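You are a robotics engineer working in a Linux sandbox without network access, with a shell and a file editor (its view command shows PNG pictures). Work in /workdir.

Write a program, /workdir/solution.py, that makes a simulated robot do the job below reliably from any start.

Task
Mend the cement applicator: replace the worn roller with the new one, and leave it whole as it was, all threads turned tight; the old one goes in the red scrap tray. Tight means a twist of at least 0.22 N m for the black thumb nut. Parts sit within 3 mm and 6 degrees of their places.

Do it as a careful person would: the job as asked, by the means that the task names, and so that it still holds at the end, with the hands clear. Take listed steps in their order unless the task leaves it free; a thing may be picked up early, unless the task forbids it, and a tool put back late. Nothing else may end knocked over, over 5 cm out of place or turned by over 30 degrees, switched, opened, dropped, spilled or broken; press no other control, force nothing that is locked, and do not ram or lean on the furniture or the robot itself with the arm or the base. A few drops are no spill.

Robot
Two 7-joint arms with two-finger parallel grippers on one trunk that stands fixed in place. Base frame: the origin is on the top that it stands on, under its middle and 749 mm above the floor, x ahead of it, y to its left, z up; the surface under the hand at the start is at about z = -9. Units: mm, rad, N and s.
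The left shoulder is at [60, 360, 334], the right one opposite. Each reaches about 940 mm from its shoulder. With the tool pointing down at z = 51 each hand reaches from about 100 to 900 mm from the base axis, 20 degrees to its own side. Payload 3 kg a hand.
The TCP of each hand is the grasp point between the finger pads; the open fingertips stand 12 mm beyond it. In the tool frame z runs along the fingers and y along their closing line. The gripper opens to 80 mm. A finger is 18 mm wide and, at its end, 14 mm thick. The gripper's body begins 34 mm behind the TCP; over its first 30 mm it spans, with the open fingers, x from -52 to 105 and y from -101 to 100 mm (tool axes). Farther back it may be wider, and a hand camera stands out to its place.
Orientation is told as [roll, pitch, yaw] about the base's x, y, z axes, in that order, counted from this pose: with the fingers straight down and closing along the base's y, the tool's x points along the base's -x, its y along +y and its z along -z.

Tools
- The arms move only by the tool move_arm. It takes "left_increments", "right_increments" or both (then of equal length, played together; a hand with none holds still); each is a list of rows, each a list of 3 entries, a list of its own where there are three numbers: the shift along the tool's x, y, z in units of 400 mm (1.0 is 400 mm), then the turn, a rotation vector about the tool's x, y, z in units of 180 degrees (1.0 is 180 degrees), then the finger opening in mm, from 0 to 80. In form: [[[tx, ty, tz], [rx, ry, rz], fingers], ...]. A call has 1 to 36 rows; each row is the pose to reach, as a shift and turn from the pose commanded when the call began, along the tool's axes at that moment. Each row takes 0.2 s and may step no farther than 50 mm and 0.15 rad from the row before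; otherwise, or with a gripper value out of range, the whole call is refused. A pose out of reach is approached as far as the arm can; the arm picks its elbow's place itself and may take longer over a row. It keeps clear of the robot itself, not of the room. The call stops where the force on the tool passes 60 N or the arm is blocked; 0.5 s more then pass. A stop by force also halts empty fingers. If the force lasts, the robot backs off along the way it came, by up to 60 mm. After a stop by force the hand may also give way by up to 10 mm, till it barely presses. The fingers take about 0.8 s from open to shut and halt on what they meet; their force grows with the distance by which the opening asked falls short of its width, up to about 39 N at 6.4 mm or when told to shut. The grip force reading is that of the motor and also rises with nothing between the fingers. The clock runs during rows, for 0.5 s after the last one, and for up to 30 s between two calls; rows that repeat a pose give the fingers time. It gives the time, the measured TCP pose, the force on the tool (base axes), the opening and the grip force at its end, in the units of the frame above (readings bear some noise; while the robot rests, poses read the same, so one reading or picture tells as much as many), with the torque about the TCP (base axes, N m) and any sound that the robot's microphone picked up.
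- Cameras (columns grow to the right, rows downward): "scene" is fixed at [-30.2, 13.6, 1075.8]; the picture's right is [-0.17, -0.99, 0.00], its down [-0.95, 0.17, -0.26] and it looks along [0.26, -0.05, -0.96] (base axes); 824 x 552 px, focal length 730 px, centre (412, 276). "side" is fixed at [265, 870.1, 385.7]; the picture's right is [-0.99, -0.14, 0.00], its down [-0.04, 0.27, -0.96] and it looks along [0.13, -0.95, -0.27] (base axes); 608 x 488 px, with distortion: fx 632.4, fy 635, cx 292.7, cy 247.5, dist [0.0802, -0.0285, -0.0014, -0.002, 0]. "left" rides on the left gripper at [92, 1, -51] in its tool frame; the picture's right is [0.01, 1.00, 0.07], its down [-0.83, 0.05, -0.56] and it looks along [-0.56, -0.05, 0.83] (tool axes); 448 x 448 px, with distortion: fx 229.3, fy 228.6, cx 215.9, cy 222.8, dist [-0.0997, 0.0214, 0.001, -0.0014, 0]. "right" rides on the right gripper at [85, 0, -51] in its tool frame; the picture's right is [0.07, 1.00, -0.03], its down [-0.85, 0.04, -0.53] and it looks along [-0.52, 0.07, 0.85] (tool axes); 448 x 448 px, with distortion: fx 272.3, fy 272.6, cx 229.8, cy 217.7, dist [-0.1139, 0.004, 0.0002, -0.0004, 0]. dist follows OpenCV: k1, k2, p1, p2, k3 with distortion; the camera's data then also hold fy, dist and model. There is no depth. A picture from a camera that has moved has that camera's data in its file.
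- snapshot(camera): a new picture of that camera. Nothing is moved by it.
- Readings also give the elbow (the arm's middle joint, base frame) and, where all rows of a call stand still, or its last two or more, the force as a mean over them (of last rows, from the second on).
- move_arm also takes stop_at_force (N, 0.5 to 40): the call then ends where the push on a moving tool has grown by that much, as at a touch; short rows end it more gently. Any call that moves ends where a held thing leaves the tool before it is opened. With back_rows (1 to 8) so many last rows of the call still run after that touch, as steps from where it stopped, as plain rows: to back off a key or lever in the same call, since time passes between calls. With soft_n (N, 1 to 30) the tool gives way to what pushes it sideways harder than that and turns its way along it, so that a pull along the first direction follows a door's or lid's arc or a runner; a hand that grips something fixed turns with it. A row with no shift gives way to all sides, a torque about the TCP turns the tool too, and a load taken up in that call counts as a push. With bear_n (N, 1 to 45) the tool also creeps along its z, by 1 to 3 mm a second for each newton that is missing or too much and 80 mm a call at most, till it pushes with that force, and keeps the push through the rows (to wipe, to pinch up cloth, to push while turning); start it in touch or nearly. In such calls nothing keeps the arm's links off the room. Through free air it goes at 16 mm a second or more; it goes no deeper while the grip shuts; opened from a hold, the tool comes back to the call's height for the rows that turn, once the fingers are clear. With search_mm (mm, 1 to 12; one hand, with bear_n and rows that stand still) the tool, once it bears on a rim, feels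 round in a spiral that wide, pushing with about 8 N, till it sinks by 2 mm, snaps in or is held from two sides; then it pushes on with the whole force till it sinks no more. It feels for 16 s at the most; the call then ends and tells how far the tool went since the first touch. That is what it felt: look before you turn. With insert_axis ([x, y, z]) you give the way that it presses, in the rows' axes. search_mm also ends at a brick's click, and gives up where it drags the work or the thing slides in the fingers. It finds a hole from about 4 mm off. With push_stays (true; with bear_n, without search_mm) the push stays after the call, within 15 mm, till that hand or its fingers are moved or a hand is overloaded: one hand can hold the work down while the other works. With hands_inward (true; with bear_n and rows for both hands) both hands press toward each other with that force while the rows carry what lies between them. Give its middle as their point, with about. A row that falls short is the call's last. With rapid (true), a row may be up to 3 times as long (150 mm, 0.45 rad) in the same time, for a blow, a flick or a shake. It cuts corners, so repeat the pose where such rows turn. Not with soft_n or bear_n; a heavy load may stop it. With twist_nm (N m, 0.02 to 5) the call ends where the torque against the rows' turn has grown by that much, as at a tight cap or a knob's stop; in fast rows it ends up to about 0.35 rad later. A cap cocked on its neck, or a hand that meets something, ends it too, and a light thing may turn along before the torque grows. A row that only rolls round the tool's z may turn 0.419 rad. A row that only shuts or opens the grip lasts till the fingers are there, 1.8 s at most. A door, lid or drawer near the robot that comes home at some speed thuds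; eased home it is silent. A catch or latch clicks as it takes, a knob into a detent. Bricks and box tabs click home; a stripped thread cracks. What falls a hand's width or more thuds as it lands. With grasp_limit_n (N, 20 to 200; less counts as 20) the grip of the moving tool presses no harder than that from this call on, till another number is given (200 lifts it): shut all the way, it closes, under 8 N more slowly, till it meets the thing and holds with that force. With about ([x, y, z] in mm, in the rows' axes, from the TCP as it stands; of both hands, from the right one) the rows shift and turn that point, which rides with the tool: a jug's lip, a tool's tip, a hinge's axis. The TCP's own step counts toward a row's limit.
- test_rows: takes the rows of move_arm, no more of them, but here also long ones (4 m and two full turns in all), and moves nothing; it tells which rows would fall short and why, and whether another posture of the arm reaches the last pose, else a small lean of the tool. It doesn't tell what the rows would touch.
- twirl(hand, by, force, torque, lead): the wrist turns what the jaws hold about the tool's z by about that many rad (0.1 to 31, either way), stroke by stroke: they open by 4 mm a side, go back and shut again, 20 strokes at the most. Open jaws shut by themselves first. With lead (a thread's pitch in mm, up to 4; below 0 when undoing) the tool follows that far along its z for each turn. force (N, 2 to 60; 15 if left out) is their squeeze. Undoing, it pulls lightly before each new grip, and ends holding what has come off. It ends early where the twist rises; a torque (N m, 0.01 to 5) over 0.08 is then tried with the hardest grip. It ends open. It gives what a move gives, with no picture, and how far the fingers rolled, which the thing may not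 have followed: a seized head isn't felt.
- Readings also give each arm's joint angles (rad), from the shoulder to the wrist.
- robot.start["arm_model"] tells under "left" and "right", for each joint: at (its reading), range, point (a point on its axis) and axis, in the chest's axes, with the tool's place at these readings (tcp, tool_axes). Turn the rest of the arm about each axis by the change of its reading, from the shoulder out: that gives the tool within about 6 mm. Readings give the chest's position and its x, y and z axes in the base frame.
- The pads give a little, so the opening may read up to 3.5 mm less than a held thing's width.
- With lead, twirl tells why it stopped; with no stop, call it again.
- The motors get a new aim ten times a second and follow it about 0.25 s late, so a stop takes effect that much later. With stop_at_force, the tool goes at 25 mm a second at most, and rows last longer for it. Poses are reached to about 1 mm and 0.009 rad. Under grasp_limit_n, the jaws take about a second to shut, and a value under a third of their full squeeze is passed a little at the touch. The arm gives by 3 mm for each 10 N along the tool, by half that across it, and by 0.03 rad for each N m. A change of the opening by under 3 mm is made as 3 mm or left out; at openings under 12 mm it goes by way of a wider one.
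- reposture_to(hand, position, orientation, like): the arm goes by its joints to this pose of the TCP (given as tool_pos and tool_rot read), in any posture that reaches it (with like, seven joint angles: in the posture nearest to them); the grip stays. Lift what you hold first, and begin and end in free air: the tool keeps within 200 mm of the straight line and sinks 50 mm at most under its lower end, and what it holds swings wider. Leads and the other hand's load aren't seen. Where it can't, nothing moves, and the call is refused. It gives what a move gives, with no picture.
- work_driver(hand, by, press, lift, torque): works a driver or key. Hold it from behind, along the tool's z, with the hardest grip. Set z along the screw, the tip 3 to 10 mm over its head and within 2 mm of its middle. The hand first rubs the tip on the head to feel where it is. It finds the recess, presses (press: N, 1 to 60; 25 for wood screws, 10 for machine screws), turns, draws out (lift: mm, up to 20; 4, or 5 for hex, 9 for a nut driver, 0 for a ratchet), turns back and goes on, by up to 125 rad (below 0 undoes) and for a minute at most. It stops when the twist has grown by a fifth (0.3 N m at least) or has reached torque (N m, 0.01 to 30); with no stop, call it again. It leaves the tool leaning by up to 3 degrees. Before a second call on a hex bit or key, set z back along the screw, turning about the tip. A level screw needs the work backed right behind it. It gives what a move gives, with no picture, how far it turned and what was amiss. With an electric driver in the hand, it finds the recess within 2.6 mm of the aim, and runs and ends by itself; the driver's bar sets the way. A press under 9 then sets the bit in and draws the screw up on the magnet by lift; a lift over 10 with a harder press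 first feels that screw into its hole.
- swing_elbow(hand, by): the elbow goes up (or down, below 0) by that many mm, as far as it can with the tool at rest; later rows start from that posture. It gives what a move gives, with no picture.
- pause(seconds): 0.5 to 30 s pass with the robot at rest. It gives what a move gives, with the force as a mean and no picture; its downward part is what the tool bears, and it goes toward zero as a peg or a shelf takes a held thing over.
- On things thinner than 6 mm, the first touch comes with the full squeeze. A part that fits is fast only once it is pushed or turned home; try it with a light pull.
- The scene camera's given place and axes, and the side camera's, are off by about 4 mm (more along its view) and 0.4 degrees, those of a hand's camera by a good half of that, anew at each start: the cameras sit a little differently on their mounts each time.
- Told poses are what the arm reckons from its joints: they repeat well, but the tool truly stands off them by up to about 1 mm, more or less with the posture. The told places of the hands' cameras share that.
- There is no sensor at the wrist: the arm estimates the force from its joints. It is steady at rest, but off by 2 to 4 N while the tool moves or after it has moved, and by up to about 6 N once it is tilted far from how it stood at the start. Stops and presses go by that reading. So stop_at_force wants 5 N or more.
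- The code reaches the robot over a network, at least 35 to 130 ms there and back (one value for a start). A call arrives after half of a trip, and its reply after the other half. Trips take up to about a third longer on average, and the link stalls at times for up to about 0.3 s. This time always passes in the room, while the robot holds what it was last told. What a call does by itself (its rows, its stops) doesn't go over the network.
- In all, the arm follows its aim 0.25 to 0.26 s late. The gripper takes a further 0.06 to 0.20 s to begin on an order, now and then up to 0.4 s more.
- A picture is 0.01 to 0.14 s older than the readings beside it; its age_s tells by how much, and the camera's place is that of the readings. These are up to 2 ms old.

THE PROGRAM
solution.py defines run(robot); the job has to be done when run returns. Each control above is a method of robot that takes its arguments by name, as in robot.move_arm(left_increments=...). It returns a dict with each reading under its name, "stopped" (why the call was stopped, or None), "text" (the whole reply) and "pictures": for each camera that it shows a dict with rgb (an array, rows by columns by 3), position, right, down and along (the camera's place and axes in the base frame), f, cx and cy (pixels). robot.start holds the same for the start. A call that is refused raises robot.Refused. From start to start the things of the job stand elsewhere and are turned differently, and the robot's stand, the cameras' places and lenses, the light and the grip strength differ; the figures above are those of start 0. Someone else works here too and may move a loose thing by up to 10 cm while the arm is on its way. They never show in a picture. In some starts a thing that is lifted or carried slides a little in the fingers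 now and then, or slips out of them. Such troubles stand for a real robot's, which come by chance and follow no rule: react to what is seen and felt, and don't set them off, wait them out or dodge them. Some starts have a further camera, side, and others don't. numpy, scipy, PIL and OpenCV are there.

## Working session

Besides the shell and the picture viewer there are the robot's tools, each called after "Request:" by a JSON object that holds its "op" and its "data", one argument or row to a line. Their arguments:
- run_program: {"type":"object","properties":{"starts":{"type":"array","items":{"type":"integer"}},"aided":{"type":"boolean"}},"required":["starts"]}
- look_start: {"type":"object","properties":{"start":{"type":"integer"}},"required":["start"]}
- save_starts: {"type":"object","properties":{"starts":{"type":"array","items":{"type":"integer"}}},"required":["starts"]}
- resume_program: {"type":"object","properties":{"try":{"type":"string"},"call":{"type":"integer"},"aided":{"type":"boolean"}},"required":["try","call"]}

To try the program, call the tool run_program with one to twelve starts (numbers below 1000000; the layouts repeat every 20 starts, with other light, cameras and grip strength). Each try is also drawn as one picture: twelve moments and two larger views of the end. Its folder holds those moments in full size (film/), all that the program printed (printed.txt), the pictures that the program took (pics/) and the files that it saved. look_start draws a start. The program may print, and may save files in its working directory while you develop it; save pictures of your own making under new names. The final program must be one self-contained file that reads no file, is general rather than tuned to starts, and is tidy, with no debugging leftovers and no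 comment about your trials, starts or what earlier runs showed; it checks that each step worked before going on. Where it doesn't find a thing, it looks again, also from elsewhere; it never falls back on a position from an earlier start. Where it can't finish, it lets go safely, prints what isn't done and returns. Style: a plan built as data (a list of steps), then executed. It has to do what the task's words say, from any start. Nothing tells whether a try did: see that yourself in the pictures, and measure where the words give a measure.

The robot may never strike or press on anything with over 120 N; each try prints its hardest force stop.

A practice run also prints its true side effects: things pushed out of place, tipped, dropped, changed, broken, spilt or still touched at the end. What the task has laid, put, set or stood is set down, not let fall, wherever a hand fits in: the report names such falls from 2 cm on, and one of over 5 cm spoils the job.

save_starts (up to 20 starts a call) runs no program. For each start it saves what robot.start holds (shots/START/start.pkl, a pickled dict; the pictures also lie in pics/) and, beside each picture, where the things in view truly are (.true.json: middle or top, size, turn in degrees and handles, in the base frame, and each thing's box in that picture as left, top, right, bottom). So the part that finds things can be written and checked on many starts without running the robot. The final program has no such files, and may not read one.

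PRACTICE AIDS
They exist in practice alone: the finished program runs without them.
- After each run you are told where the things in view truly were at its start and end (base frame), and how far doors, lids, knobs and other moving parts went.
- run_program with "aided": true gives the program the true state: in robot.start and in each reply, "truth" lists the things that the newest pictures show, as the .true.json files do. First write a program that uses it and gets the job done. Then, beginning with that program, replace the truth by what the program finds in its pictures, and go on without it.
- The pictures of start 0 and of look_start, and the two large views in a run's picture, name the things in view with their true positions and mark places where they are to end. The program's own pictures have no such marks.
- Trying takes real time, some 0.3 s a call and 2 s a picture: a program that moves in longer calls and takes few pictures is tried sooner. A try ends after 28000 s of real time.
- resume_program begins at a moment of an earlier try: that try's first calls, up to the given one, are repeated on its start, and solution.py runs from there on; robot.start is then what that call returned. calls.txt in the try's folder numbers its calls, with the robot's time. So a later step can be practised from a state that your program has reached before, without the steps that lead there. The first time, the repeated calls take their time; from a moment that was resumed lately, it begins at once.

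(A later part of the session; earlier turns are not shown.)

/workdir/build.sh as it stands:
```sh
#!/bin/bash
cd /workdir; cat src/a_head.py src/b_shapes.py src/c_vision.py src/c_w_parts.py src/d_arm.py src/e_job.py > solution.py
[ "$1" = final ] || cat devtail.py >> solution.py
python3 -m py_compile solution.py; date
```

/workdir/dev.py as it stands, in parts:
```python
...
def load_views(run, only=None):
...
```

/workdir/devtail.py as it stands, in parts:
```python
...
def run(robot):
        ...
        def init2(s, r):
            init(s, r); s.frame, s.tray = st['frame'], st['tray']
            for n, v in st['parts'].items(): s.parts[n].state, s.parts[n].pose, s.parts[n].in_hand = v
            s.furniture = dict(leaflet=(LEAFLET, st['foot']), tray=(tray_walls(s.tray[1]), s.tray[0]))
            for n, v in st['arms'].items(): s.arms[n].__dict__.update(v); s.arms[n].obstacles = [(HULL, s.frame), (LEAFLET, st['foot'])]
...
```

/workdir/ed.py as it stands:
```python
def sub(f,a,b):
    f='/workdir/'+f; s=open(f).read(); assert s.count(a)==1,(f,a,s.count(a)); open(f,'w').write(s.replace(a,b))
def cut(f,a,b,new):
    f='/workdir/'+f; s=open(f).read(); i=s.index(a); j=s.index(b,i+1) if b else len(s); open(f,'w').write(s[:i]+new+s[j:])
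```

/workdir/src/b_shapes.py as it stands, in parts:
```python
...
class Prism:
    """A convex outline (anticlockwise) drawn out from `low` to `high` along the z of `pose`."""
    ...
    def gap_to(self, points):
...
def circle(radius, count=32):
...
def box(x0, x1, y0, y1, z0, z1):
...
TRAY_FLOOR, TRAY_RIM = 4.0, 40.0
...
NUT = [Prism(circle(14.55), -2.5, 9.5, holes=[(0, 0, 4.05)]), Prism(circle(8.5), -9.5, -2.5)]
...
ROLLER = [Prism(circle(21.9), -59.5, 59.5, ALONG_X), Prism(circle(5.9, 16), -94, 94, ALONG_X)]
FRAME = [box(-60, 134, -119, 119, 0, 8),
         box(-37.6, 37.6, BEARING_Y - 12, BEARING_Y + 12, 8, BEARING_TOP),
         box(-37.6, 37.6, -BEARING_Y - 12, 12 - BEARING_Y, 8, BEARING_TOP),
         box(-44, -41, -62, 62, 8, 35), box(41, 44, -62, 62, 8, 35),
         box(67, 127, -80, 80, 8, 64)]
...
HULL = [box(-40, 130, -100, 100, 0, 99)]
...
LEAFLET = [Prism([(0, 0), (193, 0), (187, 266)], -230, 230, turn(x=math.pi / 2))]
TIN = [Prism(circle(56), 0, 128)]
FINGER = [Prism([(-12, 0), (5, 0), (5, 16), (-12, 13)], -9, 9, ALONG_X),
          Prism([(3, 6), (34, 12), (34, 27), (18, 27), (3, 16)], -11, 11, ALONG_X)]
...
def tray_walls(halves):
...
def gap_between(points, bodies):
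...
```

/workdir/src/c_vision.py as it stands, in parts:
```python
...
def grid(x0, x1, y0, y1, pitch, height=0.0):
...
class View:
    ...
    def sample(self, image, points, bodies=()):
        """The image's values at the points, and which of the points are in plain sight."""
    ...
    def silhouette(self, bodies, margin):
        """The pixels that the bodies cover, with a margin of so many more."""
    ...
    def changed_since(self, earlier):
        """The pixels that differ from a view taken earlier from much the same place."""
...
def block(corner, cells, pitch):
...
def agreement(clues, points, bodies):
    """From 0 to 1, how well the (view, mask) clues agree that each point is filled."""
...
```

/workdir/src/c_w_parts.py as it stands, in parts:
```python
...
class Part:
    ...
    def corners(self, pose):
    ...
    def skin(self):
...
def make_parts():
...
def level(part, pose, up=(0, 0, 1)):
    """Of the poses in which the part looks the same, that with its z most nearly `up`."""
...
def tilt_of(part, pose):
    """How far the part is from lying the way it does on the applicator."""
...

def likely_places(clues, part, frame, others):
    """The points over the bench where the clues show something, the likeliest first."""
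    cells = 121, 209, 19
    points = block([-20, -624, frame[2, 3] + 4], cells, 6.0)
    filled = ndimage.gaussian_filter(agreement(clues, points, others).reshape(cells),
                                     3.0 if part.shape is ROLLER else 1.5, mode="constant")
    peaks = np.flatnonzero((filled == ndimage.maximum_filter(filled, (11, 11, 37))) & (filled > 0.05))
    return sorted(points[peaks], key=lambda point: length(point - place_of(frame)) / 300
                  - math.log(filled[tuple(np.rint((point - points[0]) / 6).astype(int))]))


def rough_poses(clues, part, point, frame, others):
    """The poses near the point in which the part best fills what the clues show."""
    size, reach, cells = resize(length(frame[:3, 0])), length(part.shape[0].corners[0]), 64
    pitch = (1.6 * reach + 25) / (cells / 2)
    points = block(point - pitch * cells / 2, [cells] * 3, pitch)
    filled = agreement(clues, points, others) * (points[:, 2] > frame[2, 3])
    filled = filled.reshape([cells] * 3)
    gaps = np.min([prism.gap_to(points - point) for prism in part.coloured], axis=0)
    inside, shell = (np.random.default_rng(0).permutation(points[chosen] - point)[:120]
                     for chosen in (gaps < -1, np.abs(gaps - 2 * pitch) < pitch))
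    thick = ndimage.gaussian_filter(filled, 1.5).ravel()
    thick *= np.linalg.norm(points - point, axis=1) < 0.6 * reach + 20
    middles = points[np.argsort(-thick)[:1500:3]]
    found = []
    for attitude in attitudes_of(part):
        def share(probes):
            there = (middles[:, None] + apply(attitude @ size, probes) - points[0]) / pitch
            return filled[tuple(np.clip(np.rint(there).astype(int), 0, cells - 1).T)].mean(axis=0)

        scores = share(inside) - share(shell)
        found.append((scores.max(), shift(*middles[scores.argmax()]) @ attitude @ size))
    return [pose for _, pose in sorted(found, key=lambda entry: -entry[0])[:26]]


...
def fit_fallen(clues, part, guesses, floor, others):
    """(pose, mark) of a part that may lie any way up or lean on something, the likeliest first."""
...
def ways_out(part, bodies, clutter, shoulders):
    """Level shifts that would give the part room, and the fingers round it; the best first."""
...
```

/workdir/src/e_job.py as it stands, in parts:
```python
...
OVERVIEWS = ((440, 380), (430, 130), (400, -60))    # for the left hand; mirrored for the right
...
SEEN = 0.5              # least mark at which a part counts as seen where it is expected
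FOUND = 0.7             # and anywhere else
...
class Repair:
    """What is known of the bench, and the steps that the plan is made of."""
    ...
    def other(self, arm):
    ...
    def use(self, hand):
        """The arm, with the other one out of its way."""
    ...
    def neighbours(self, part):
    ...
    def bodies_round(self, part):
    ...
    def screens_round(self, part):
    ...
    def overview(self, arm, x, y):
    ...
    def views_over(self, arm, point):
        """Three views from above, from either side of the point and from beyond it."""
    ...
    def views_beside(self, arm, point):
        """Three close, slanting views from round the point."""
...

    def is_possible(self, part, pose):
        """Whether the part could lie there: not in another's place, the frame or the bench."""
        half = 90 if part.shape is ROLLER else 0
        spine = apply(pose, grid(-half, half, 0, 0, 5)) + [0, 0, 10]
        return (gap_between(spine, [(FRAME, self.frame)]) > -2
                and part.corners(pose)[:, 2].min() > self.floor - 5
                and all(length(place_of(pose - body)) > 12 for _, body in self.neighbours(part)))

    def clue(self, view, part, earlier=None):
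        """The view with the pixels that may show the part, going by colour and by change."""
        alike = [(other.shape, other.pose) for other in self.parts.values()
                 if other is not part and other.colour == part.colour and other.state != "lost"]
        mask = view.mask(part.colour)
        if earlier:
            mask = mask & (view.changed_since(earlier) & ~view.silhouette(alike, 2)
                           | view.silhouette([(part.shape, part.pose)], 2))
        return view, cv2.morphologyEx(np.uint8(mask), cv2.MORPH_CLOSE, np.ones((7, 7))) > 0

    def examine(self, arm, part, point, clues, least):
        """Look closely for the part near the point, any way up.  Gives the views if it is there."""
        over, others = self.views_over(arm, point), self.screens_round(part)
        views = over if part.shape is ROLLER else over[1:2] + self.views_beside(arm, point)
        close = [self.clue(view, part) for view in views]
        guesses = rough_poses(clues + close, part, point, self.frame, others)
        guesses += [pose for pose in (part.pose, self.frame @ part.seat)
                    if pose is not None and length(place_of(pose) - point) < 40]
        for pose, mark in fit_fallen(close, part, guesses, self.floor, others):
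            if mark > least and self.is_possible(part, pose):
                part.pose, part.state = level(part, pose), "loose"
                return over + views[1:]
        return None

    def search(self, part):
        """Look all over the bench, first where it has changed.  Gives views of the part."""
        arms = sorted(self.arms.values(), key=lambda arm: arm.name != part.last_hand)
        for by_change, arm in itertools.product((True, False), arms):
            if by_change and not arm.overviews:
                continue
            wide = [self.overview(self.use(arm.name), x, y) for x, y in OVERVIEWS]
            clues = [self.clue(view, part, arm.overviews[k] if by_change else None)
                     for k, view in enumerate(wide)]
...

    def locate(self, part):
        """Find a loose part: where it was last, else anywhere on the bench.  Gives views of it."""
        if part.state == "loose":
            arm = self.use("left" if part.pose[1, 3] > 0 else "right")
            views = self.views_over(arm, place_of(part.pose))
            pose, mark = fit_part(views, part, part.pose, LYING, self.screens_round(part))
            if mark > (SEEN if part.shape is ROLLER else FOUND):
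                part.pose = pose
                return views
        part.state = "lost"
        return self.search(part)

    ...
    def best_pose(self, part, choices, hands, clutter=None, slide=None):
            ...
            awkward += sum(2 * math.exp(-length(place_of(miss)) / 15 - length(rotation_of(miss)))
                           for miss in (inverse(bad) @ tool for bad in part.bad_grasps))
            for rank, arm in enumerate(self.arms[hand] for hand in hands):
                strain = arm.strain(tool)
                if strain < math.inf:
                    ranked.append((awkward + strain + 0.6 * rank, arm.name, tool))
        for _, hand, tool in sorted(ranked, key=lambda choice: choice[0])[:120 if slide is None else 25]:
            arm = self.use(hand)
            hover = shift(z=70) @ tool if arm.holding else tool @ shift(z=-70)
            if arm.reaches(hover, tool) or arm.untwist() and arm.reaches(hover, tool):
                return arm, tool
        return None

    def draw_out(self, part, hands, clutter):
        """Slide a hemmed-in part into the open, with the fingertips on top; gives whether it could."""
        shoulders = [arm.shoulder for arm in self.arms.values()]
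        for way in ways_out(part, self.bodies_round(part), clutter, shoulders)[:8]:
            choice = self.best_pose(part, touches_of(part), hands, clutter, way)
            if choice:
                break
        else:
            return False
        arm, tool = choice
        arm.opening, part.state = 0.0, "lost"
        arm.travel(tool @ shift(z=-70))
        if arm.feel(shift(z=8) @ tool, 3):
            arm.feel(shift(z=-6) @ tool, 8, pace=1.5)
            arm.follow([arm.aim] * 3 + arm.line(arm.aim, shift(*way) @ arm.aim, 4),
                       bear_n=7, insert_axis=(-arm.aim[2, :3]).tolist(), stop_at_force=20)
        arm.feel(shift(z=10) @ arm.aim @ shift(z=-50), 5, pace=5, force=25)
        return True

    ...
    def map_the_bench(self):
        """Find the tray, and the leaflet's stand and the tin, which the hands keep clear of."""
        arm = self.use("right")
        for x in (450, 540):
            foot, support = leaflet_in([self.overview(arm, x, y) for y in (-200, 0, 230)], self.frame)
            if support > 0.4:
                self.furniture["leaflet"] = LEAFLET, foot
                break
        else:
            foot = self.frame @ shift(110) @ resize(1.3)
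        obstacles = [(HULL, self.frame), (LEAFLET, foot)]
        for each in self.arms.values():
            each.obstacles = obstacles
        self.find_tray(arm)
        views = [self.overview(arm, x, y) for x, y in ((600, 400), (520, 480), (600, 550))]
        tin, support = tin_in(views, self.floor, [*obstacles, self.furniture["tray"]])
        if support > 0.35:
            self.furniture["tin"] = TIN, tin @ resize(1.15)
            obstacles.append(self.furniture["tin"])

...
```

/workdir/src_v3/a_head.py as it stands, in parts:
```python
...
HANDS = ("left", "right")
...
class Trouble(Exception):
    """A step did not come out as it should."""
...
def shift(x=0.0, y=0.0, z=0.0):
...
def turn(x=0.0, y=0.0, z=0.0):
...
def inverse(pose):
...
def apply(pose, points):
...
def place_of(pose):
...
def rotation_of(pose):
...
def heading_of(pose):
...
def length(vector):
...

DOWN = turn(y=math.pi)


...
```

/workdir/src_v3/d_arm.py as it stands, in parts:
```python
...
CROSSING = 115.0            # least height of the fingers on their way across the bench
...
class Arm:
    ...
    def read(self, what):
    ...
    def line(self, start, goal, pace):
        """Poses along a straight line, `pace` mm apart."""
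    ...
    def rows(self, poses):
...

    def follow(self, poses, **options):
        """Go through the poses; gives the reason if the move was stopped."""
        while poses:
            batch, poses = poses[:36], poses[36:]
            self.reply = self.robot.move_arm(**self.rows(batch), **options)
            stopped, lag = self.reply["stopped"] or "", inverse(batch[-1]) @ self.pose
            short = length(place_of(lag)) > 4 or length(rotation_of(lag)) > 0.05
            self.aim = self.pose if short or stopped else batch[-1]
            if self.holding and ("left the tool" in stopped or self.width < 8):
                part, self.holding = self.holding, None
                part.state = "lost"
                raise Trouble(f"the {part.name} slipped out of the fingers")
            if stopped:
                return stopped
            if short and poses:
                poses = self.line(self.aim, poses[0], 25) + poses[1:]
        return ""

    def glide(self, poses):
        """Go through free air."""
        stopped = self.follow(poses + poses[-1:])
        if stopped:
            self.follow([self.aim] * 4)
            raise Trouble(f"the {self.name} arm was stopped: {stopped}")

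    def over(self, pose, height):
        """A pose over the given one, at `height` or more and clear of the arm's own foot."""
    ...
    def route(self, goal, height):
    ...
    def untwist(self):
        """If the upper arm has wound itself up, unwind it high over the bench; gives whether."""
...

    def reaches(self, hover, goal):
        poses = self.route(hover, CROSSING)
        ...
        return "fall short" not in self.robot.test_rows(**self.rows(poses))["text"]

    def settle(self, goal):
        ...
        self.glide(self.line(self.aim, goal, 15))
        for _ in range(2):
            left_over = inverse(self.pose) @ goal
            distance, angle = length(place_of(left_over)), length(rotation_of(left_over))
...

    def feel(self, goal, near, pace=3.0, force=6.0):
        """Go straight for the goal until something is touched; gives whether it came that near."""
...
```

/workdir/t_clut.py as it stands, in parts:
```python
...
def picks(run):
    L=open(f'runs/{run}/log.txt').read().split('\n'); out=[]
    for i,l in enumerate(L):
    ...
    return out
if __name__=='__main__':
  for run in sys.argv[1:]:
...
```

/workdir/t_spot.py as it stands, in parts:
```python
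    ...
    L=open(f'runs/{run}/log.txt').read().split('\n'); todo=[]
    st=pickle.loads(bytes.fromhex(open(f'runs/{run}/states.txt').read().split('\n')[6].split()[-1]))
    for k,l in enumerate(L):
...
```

View /workdir/v/m.png

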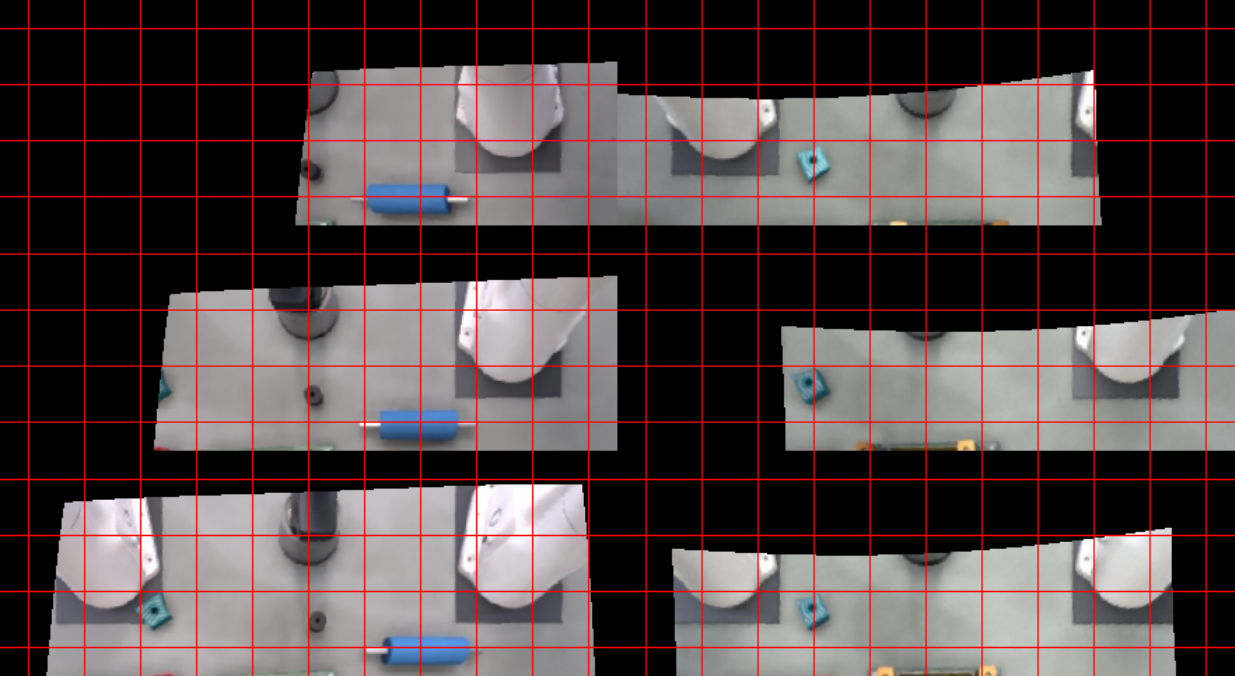

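```bash
cd /workdir && grep -v ' > ' runs/018_start7/log.txt | grep -B7 -A3 "passed" | sed 's/  */ /g' | cut -c1-230 | head -40
```

```text
 1018.0 c462 v151 < measure_in_hand True [-0.41 -0.26 -3.21] y0.3 zx-1.6 zy0.0 w41.4 marks n1 max0.82 last0.82 TRUE [472.0, -235.0, 71.0] y-164.0 t123 err [-0.28 -0.12 -0.98]
 1018.0 c462 v151 < pick right 
 1018.0 c463 v151 < best_pose (right,[ 332.6 -211.92 26.99] y-102.8 zx-1.6 zy0.0) tests 15
 1022.5 c465 v152 < measure_in_hand True [-0.62 -0.06 -3.4 ] y0.3 zx-1.4 zy-0.0 w41.4 marks n1 max0.82 last0.82 TRUE [333.0, -213.0, 94.0] y-102.0 t123 err [ 0.04 0.18 -0.62]
 1024.4 c468 v153 < measure_in_hand True [-0.92 -0.02 -3.48] y0.3 zx-1.5 zy-0.0 w41.4 marks n1 max0.81 last0.81 TRUE [332.0, -213.0, 79.0] y-102.0 t124 err [ 0.75 0.18 -0.5 ]
 1024.4 c468 v153 < bring_over [ 332.78 -212.29 23.76] y77.6 zx0.0 zy-0.0 
 1024.4 c469 v154 < tray_is_below True 
 1033.4 c471 v154 # move_arm {'stop_at_force': 6.0} stopped in row 3 (right hand): the force on the tool passed its limit at 60 N (the readings are from after the stop); the commanded pose is now the measured one [332.8, -211.6, 2
 1033.4 c471 v154 < lower -0.87 F[0.6, 1.0, -2.4] [ 332.8 -211.6 26.4] y-102.7 zx-1.3 zy-0.3
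 1046.2 c479 v157 < is_in_tray True 
 1046.2 c479 v157 STEP drop new roller cpu 146
```

```bash
cd /workdir && cp -r src src_v4 && cat > e1.py <<'E'
from ed import *
cut('src/d_arm.py','    def follow(self','    def glide(self','''    def follow(self, poses, **options):
        """Go through the poses, passing over any out of reach; gives the reason for a stop."""
        link = []
        while poses:
            ahead = link + poses
            batch = ahead[:math.ceil(len(ahead) / math.ceil(len(ahead) / 36))]
            self.reply = self.robot.move_arm(**self.rows(batch), **options)
            stopped = self.reply["stopped"] or ""
            short = remoteness(batch[-1], self.pose) > 4
            self.aim = self.pose if short or stopped else batch[-1]
            if self.holding and ("left the tool" in stopped or self.width < 8):
                part, self.holding = self.holding, None
                part.state = "lost"
                raise Trouble(f"the {part.name} slipped out of the fingers")
            if stopped:
                return stopped
            if not short:
                link, poses = [], ahead[len(batch):]
                continue
            poses = poses[np.argmin([remoteness(self.aim, pose) for pose in poses[:36]]) + 3:]
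            if not poses or remoteness(self.aim, poses[0]) > 150:
                break
            link = self.line(self.aim, poses[0], 25)[:-1]
        return ""

''')
sub('src/a_head.py','''DOWN = turn(y=math.pi)
''','''def remoteness(first, second):
    """How far two poses are apart, a radian counting as 80 mm."""
    way = inverse(first) @ second
    return max(length(place_of(way)), 80 * length(rotation_of(way)))


DOWN = turn(y=math.pi)
''')
cut('src/d_arm.py','    def reaches(self','        for _ in range(2):\n            left_over','''    def reaches(self, *stations):
        """Whether the arm can travel to the first pose and go straight on through the others."""
        poses = self.route(stations[0], CROSSING)
        poses = poses[::-max(3, len(poses) // 26 + 1)][::-1]
        for start, goal in zip(stations, stations[1:]):
            poses += self.line(start, goal, 40)
        return "fall short" not in self.robot.test_rows(**self.rows(poses))["text"]

    def settle(self, goal):
        """Go straight to a goal near by, and take out what the joints leave over."""
        if remoteness(self.aim, goal) < 60:
            self.glide(self.line(self.aim, goal, 15))
''')
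sub('src/e_job.py','''            hover = shift(z=70) @ tool if arm.holding else tool @ shift(z=-70)
            if arm.reaches(hover, tool) or arm.untwist() and arm.reaches(hover, tool):''',
'''            way = [shift(z=70) @ tool if arm.holding else tool @ shift(z=-70), tool]
            if slide is not None:
                way.append(shift(*slide) @ tool)
            if arm.reaches(*way) or arm.untwist() and arm.reaches(*way):''')
sub('src/e_job.py','''        shoulders = [arm.shoulder for arm in self.arms.values()]
        for way in ways_out(part, self.bodies_round(part), clutter, shoulders)[:8]:''',
'''        frame, (x, y) = self.tray
        tray = [box(-x, x, -y, y, -TRAY_RIM, 0)], frame
        if gap_between(part.skin(), [tray]) < -5:   # the tray would slide along
            return False
        shoulders = [arm.shoulder for arm in self.arms.values()]
        for way in ways_out(part, [*self.bodies_round(part), tray], clutter, shoulders)[:8]:''')
sub('src/e_job.py',"arm.feel(shift(z=10) @ arm.aim @ shift(z=-50), 5, pace=5, force=25)","arm.feel(shift(z=50) @ arm.aim, 5, pace=5, force=25)")
sub('src/b_shapes.py','FINGER = [','''STAND = [Prism(circle(56, 16), 0, 20), Prism(circle(46, 16), 20, 300),      # the robot's own
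         *(Prism(circle(72, 16), 0, 140, shift(60, y)) for y in (-360, 360)),
         *(box(-40, 158, y - 97, y + 97, -2, 0) for y in (-360, 360))]
FINGER = [''')
sub('src/e_job.py','''        arm = self.use("right")
        for x in (450, 540):''','''        arm = self.use("right")
        self.furniture["stand"] = STAND, shift(z=self.floor)
        for x in (450, 540):''')
cut('src/e_job.py','    def is_possible(self','    def locate(self','''    def is_possible(self, part, pose):
        """Whether the part could lie there: not in another thing's place, nor in mid-air."""
        half = 90 if part.shape is ROLLER else 0
        spine = apply(pose, grid(-half, half, 0, 0, 5)) + [0, 0, 10]
        height = part.corners(pose)[:, 2].min() - self.floor
        highest = (130 if gap_between(part.corners(pose), [(HULL, self.frame)]) < 20 else
                   9 if part.shape is NUT else 45)
        return (-5 < height < highest
                and gap_between(spine, [(FRAME, self.frame), self.furniture["stand"]]) > -2
                and all(length(place_of(pose - body)) > 12 for _, body in self.neighbours(part)))

    def examine(self, arm, part, point, clues, least):
        """Look closely for the part near the point, any way up.  Gives the views if it is there."""
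        over, others = self.views_over(arm, point), self.screens_round(part)
        views = over if part.shape is ROLLER else over[1:2] + self.views_beside(arm, point)
        close = [clue(view, part) for view in views]
        guesses = rough_poses(clues + close, part, point, self.frame, others)
        guesses += [pose for pose in (part.pose, self.frame @ part.seat)
                    if pose is not None and length(place_of(pose) - point) < 40]
        for pose, mark in fit_fallen(close, part, guesses, self.floor, others):
            unseen = sum(not view.sample(mask, apply(pose, [[0, 0, 0]]))[1] for view, mask in close)
            if mark > least and unseen < 2 and self.is_possible(part, pose):
                part.pose, part.state = level(part, pose), "loose"
                return over + views[1:]
        return None

    def wide_clues(self, arm, part):
        """(least mark, clues) from over the bench: by change and colour, and by colour alone."""
        wide = [self.overview(arm, x, y) for x, y in OVERVIEWS]
        alike = [(other.shape, other.pose) for other in self.parts.values()
                 if other.colour == part.colour and other.state != "lost"]
        if arm.overviews:
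            yield SEEN, [clue(view, part, view.changed_since(earlier) & ~view.silhouette(alike, 2)
                              | view.silhouette([(part.shape, part.pose)], 2))
                         for view, earlier in zip(wide, arm.overviews)]
        stand = [self.furniture["stand"]] if part.colour == "black" else []
        yield FOUND, [clue(view, part, ~view.silhouette(stand, 3)) for view in wide]

    def search(self, part):
        """Look all over the bench with either hand, ever more thoroughly.  Gives the part's views."""
        tried = {hand: [] for hand in sorted(HANDS, key=lambda hand: hand != part.last_hand)}
        for most, hand in itertools.product((2, 6), tried):
            arm = self.use(hand)
            for least, clues in self.wide_clues(arm, part):
                for point in likely_places(clues, part, self.frame, self.bodies_round(part))[:most]:
                    if all(length((point - other)[:2]) > 20 for other in tried[hand]):
                        tried[hand].append(point)
                        views = self.examine(arm, part, point, clues, least)
                        if views:
                            return views + [view for view, _ in clues]
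        raise Trouble(f"the {part.name} is nowhere to be seen")

''')
cut('src/c_w_parts.py','def likely_places','def rough_poses','''def clue(view, part, where=True):
    """The view with the pixels that may show the part."""
    mask = np.uint8(view.mask(part.colour) & where)
    return view, cv2.morphologyEx(mask, cv2.MORPH_CLOSE, np.ones((7, 7))) > 0


def likely_places(clues, part, frame, others):
    """Some points over the bench where the clues show something, the likeliest first."""
    cells = 121, 209, 19
    points = block([-20, -624, frame[2, 3] + 4], cells, 6.0)
    filled = ndimage.gaussian_filter(agreement(clues, points, others).reshape(cells),
                                     3.0 if part.shape is ROLLER else 1.5, mode="constant").ravel()
    points, filled, places = points[filled > 0.05], filled[filled > 0.05], []
    doubt = np.linalg.norm(points - place_of(frame), axis=1) / 300 - np.log(filled)
    while len(places) < 6 and np.isfinite(doubt).any():
        places.append(points[doubt.argmin()])
        away = np.linalg.norm((points - places[-1])[:, :2], axis=1)
        doubt += np.where(away < 42, np.inf, 0.7 * np.exp(-(away / 120) ** 2))
    return places


''')
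E
python3 e1.py && ./build.sh && cat > t_srch.py <<'E'
from dev import *
def repair_at(run, v, step=6):
    st=pickle.loads(bytes.fromhex(open(f'runs/{run}/states.txt').read().split('\n')[step].split()[-1]))
    R=Repair.__new__(Repair); R.frame=v.d['frame']; R.parts=make_parts(); R.tray=st['tray']
    R.furniture=dict(stand=(STAND,shift(z=R.floor)),leaflet=(LEAFLET,st['foot']),tray=(tray_walls(st['tray'][1]),st['tray'][0]))
    for n,(s,p,h) in v.d['parts'].items(): R.parts[n].state,R.parts[n].pose,R.parts[n].in_hand=s,p,h
    return R
def true_of(v,name,pt):
    key=name if 'roller' in name else name.split()[1]
    c=[t for t in v.d['truth'] or [] if key in t['name'] and 'centre' in t]
    return [(t['centre'],t['yaw'],t['tilt']) for t in c]
def test(run,name,old,new,over,beside,which=0):
    V=load_views(run,old+new+over+beside); R=repair_at(run,V[new[0]]); part=R.parts[name]; part.state='lost'
    if old: part.pose=V[old[0]].d['parts'][name][1]
    t=time.time(); it=iter(new); R.overview=lambda *a: V[next(it)]
    class A: overviews=[V[n] for n in old]
    res=[]
    for least,clues in R.wide_clues(A,part):
        pl=likely_places(clues,part,R.frame,R.bodies_round(part)); print(run,name,least,np.array(pl).round().astype(int).tolist(),round(time.time()-t,1)); res.append((pl,clues))
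    print('   true',true_of(V[new[1]],name,None))
    if over:
        R.views_over=lambda *a:[V[n] for n in over]; R.views_beside=lambda *a:[V[n] for n in beside]
        pl,clues=res[0]
        r=R.examine(None,part,pl[which],clues,0.5)
        print('   ',bool(r),place_of(part.pose),round(heading_of(part.pose)*57.3),round(tilt_of(part,part.pose)*57.3),round(time.time()-t,1))
def auto(run):
    import re
    last={}; 
    for l in open(f'runs/{run}/log.txt'):
        m=re.search(r' v(\d+) +> choose_spots (\w+)',l)
        if m: last['v']=int(m[1])
        m=re.search(r' v(\d+) +DROPPED (\w+ \w+)',l)
        if m:
            n=int(m[1]); test(run,m[2],[last['v']+k for k in (1,2,3)],[n+1,n+2,n+3],[],[])
if __name__=='__main__':
    for r in sys.argv[1:]: auto(r)
E
python3 t_srch.py 018_start19 018_start12 018_start14 2>&1 | sed 's/, /,/g; s/\.0//g' | cut -c1-170
```

```text
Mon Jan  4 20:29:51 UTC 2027
018_start19 left cap 0.5 [[364,180,21],[328,210,15],[430,96,15],[424,138,15],[394,258,27],[418,180,15]] 0.4
018_start19 left cap 0.7 [[328,-108,93],[406,114,21],[310,-30,99],[382,240,21],[298,-138,93],[400,156,21]] 0.7
   true [([341,195,12],98,90),([312,-148,74],-88,0)]
018_start19 left cap 0.5 [[328,234,15],[304,270,15],[334,192,81]] 0.3
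018_start19 left cap 0.7 [[328,-108,93],[406,114,21],[310,-30,99],[382,240,21],[298,-138,93],[400,156,21]] 0.7
   true [([318,251,6],39,0),([312,-148,74],-88,0)]
018_start19 left cap 0.5 [[334,162,21],[364,282,27],[382,138,15],[412,168,15],[352,240,21],[328,204,15]] 0.4
018_start19 left cap 0.7 [[328,-108,93],[334,162,21],[310,-30,99],[364,282,27],[298,-138,93],[388,144,15]] 0.7
   true []
018_start19 left nut 0.5 [[382,90,15],[388,132,81],[376,48,105]] 0.3
018_start19 left nut 0.7 [[382,90,15],[568,6,81],[340,-144,105],[526,-120,39],[586,132,75],[256,180,57]] 1.2
   true []
018_start19 left nut 0.5 [[238,-174,21],[256,-132,81]] 0.3
018_start19 left nut 0.7 [[238,-174,21],[568,6,75],[526,-108,39],[256,180,57],[310,6,75],[364,-192,21]] 1.2
   true []
018_start19 left nut 0.5 [[190,12,14],[214,-24,56],[148,-408,20],[232,-66,98],[190,-402,92],[232,24,104]] 0.3
018_start19 left nut 0.7 [[190,12,14],[532,-114,50],[574,0,74],[340,-198,14],[262,144,68],[526,-156,74]] 1.2
   true []
018_start12 right cap 0.5 [[334,-282,18],[310,-330,12],[334,-240,84]] 0.3
018_start12 right cap 0.7 [[328,0,30],[304,60,90],[388,186,18],[334,-282,18],[298,-30,90],[346,330,24]] 0.7
   true [([299,92,71],-89,0),([323,-307,8],156,0)]
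018_start12 right nut 0.5 [[64,-24,12],[106,-6,84],[118,-90,90],[94,-54,54]] 0.3
018_start12 right nut 0.7 [[430,-192,18],[448,6,18],[424,-234,12],[532,-444,84],[484,-30,54],[70,-24,6]] 1.1
   true [([324,93,89],-2,0),([56,-24,7],-167,180)]
018_start14 right cap 0.5 [[184,-84,12],[226,-84,18],[238,-138,96],[142,-84,6],[196,-126,72]] 0.3
018_start14 right cap 0.7 [[346,-36,84],[394,144,24],[178,-84,12],[334,-78,90],[358,252,18],[328,18,90]] 0.7
   true [([335,37,67],-96,0),([189,-82,8],-86,90)]
018_start14 right cap 0.5 [[448,-204,12],[478,-174,6],[418,-234,12],[436,-162,72]] 0.3
018_start14 right cap 0.7 [[346,-36,84],[394,144,24],[448,-204,12],[322,-72,90],[358,252,18],[328,18,90]] 0.7
   true [([335,37,67],-96,0),([449,-204,3],141,0)]
018_start14 right cap 0.5 [[130,66,12],[88,60,6],[172,72,36],[190,132,96],[148,108,72]] 0.3
018_start14 right cap 0.7 [[334,-18,90],[394,150,18],[130,66,12],[328,-60,90],[358,258,18],[322,24,90]] 0.7
   true []
018_start14 right nut 0.5 [[490,-198,12],[466,-162,78],[466,-234,96]] 0.3
018_start14 right nut 0.7 [[484,-198,18],[574,18,72],[364,30,102],[574,-486,42],[580,-132,42],[382,-36,24]] 1.7
   true []
018_start14 right nut 0.5 [[232,114,12],[256,78,78]] 0.3
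018_start14 right nut 0.7 [[352,60,24],[568,-60,36],[232,114,12],[376,-84,24],[556,42,60],[574,-486,42]] 1.8
   true []
018_start14 right nut 0.5 [[46,-72,12],[88,-66,66],[550,288,12],[106,-132,90],[112,-30,102],[70,-108,48]] 0.3
018_start14 right nut 0.7 [[388,-30,24],[562,30,60],[46,-78,12],[310,66,18],[574,-108,36],[574,-492,36]] 1.9
   true []
```

```bash
cd /workdir && cat > e1.py <<'E'
from ed import *
sub('src/c_w_parts.py','''    points, filled, places = points[filled > 0.05], filled[filled > 0.05], []
''','''    borne = (points[:, 2] < frame[2, 3] + 45) | (HULL[0].gap_to(apply(inverse(frame), points)) < 10)
    chosen = borne & (filled > 0.05)
    points, filled, places = points[chosen], filled[chosen], []
''')
sub('devtail.py',"s.furniture = dict(leaflet","s.furniture = dict(stand=(STAND, shift(z=s.floor)), leaflet")
E
python3 e1.py && ./build.sh && python3 t_srch.py 018_start12 2>&1 | sed 's/, /,/g; s/\.0//g' | cut -c1-170; python3 - <<'E'
import sys; sys.argv=['x']
from t_srch import *
test('018_start19','left cap',[131,132,133],[137,138,139],[140,141,142],[143,144,145],2)
E
```

```text
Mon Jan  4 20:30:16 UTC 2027
018_start12 right cap 0.5 [[334,-282,18],[310,-330,12]] 0.4
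018_start12 right cap 0.7 [[328,0,30],[304,60,90],[388,186,18],[334,-282,18],[298,-30,90],[346,330,24]] 0.8
   true [([299,92,71],-89,0),([323,-307,8],156,0)]
018_start12 right nut 0.5 [[64,-24,12],[94,-54,36]] 0.3
018_start12 right nut 0.7 [[430,-192,18],[448,6,18],[424,-234,12],[538,-456,36],[448,54,36],[70,-24,6]] 1.2
   true [([324,93,89],-2,0),([56,-24,7],-167,180)]
018_start19 left cap 0.5 [[334, 162, 21], [364, 282, 27], [382, 138, 15], [412, 168, 15], [352, 240, 21], [328, 204, 15]] 0.4
018_start19 left cap 0.7 [[328, -108, 93], [334, 162, 21], [310, -30, 99], [364, 282, 27], [298, -138, 93], [388, 144, 15]] 0.9
   true []
    True [396.9  155.03   6.17] 44 0 12.4
```

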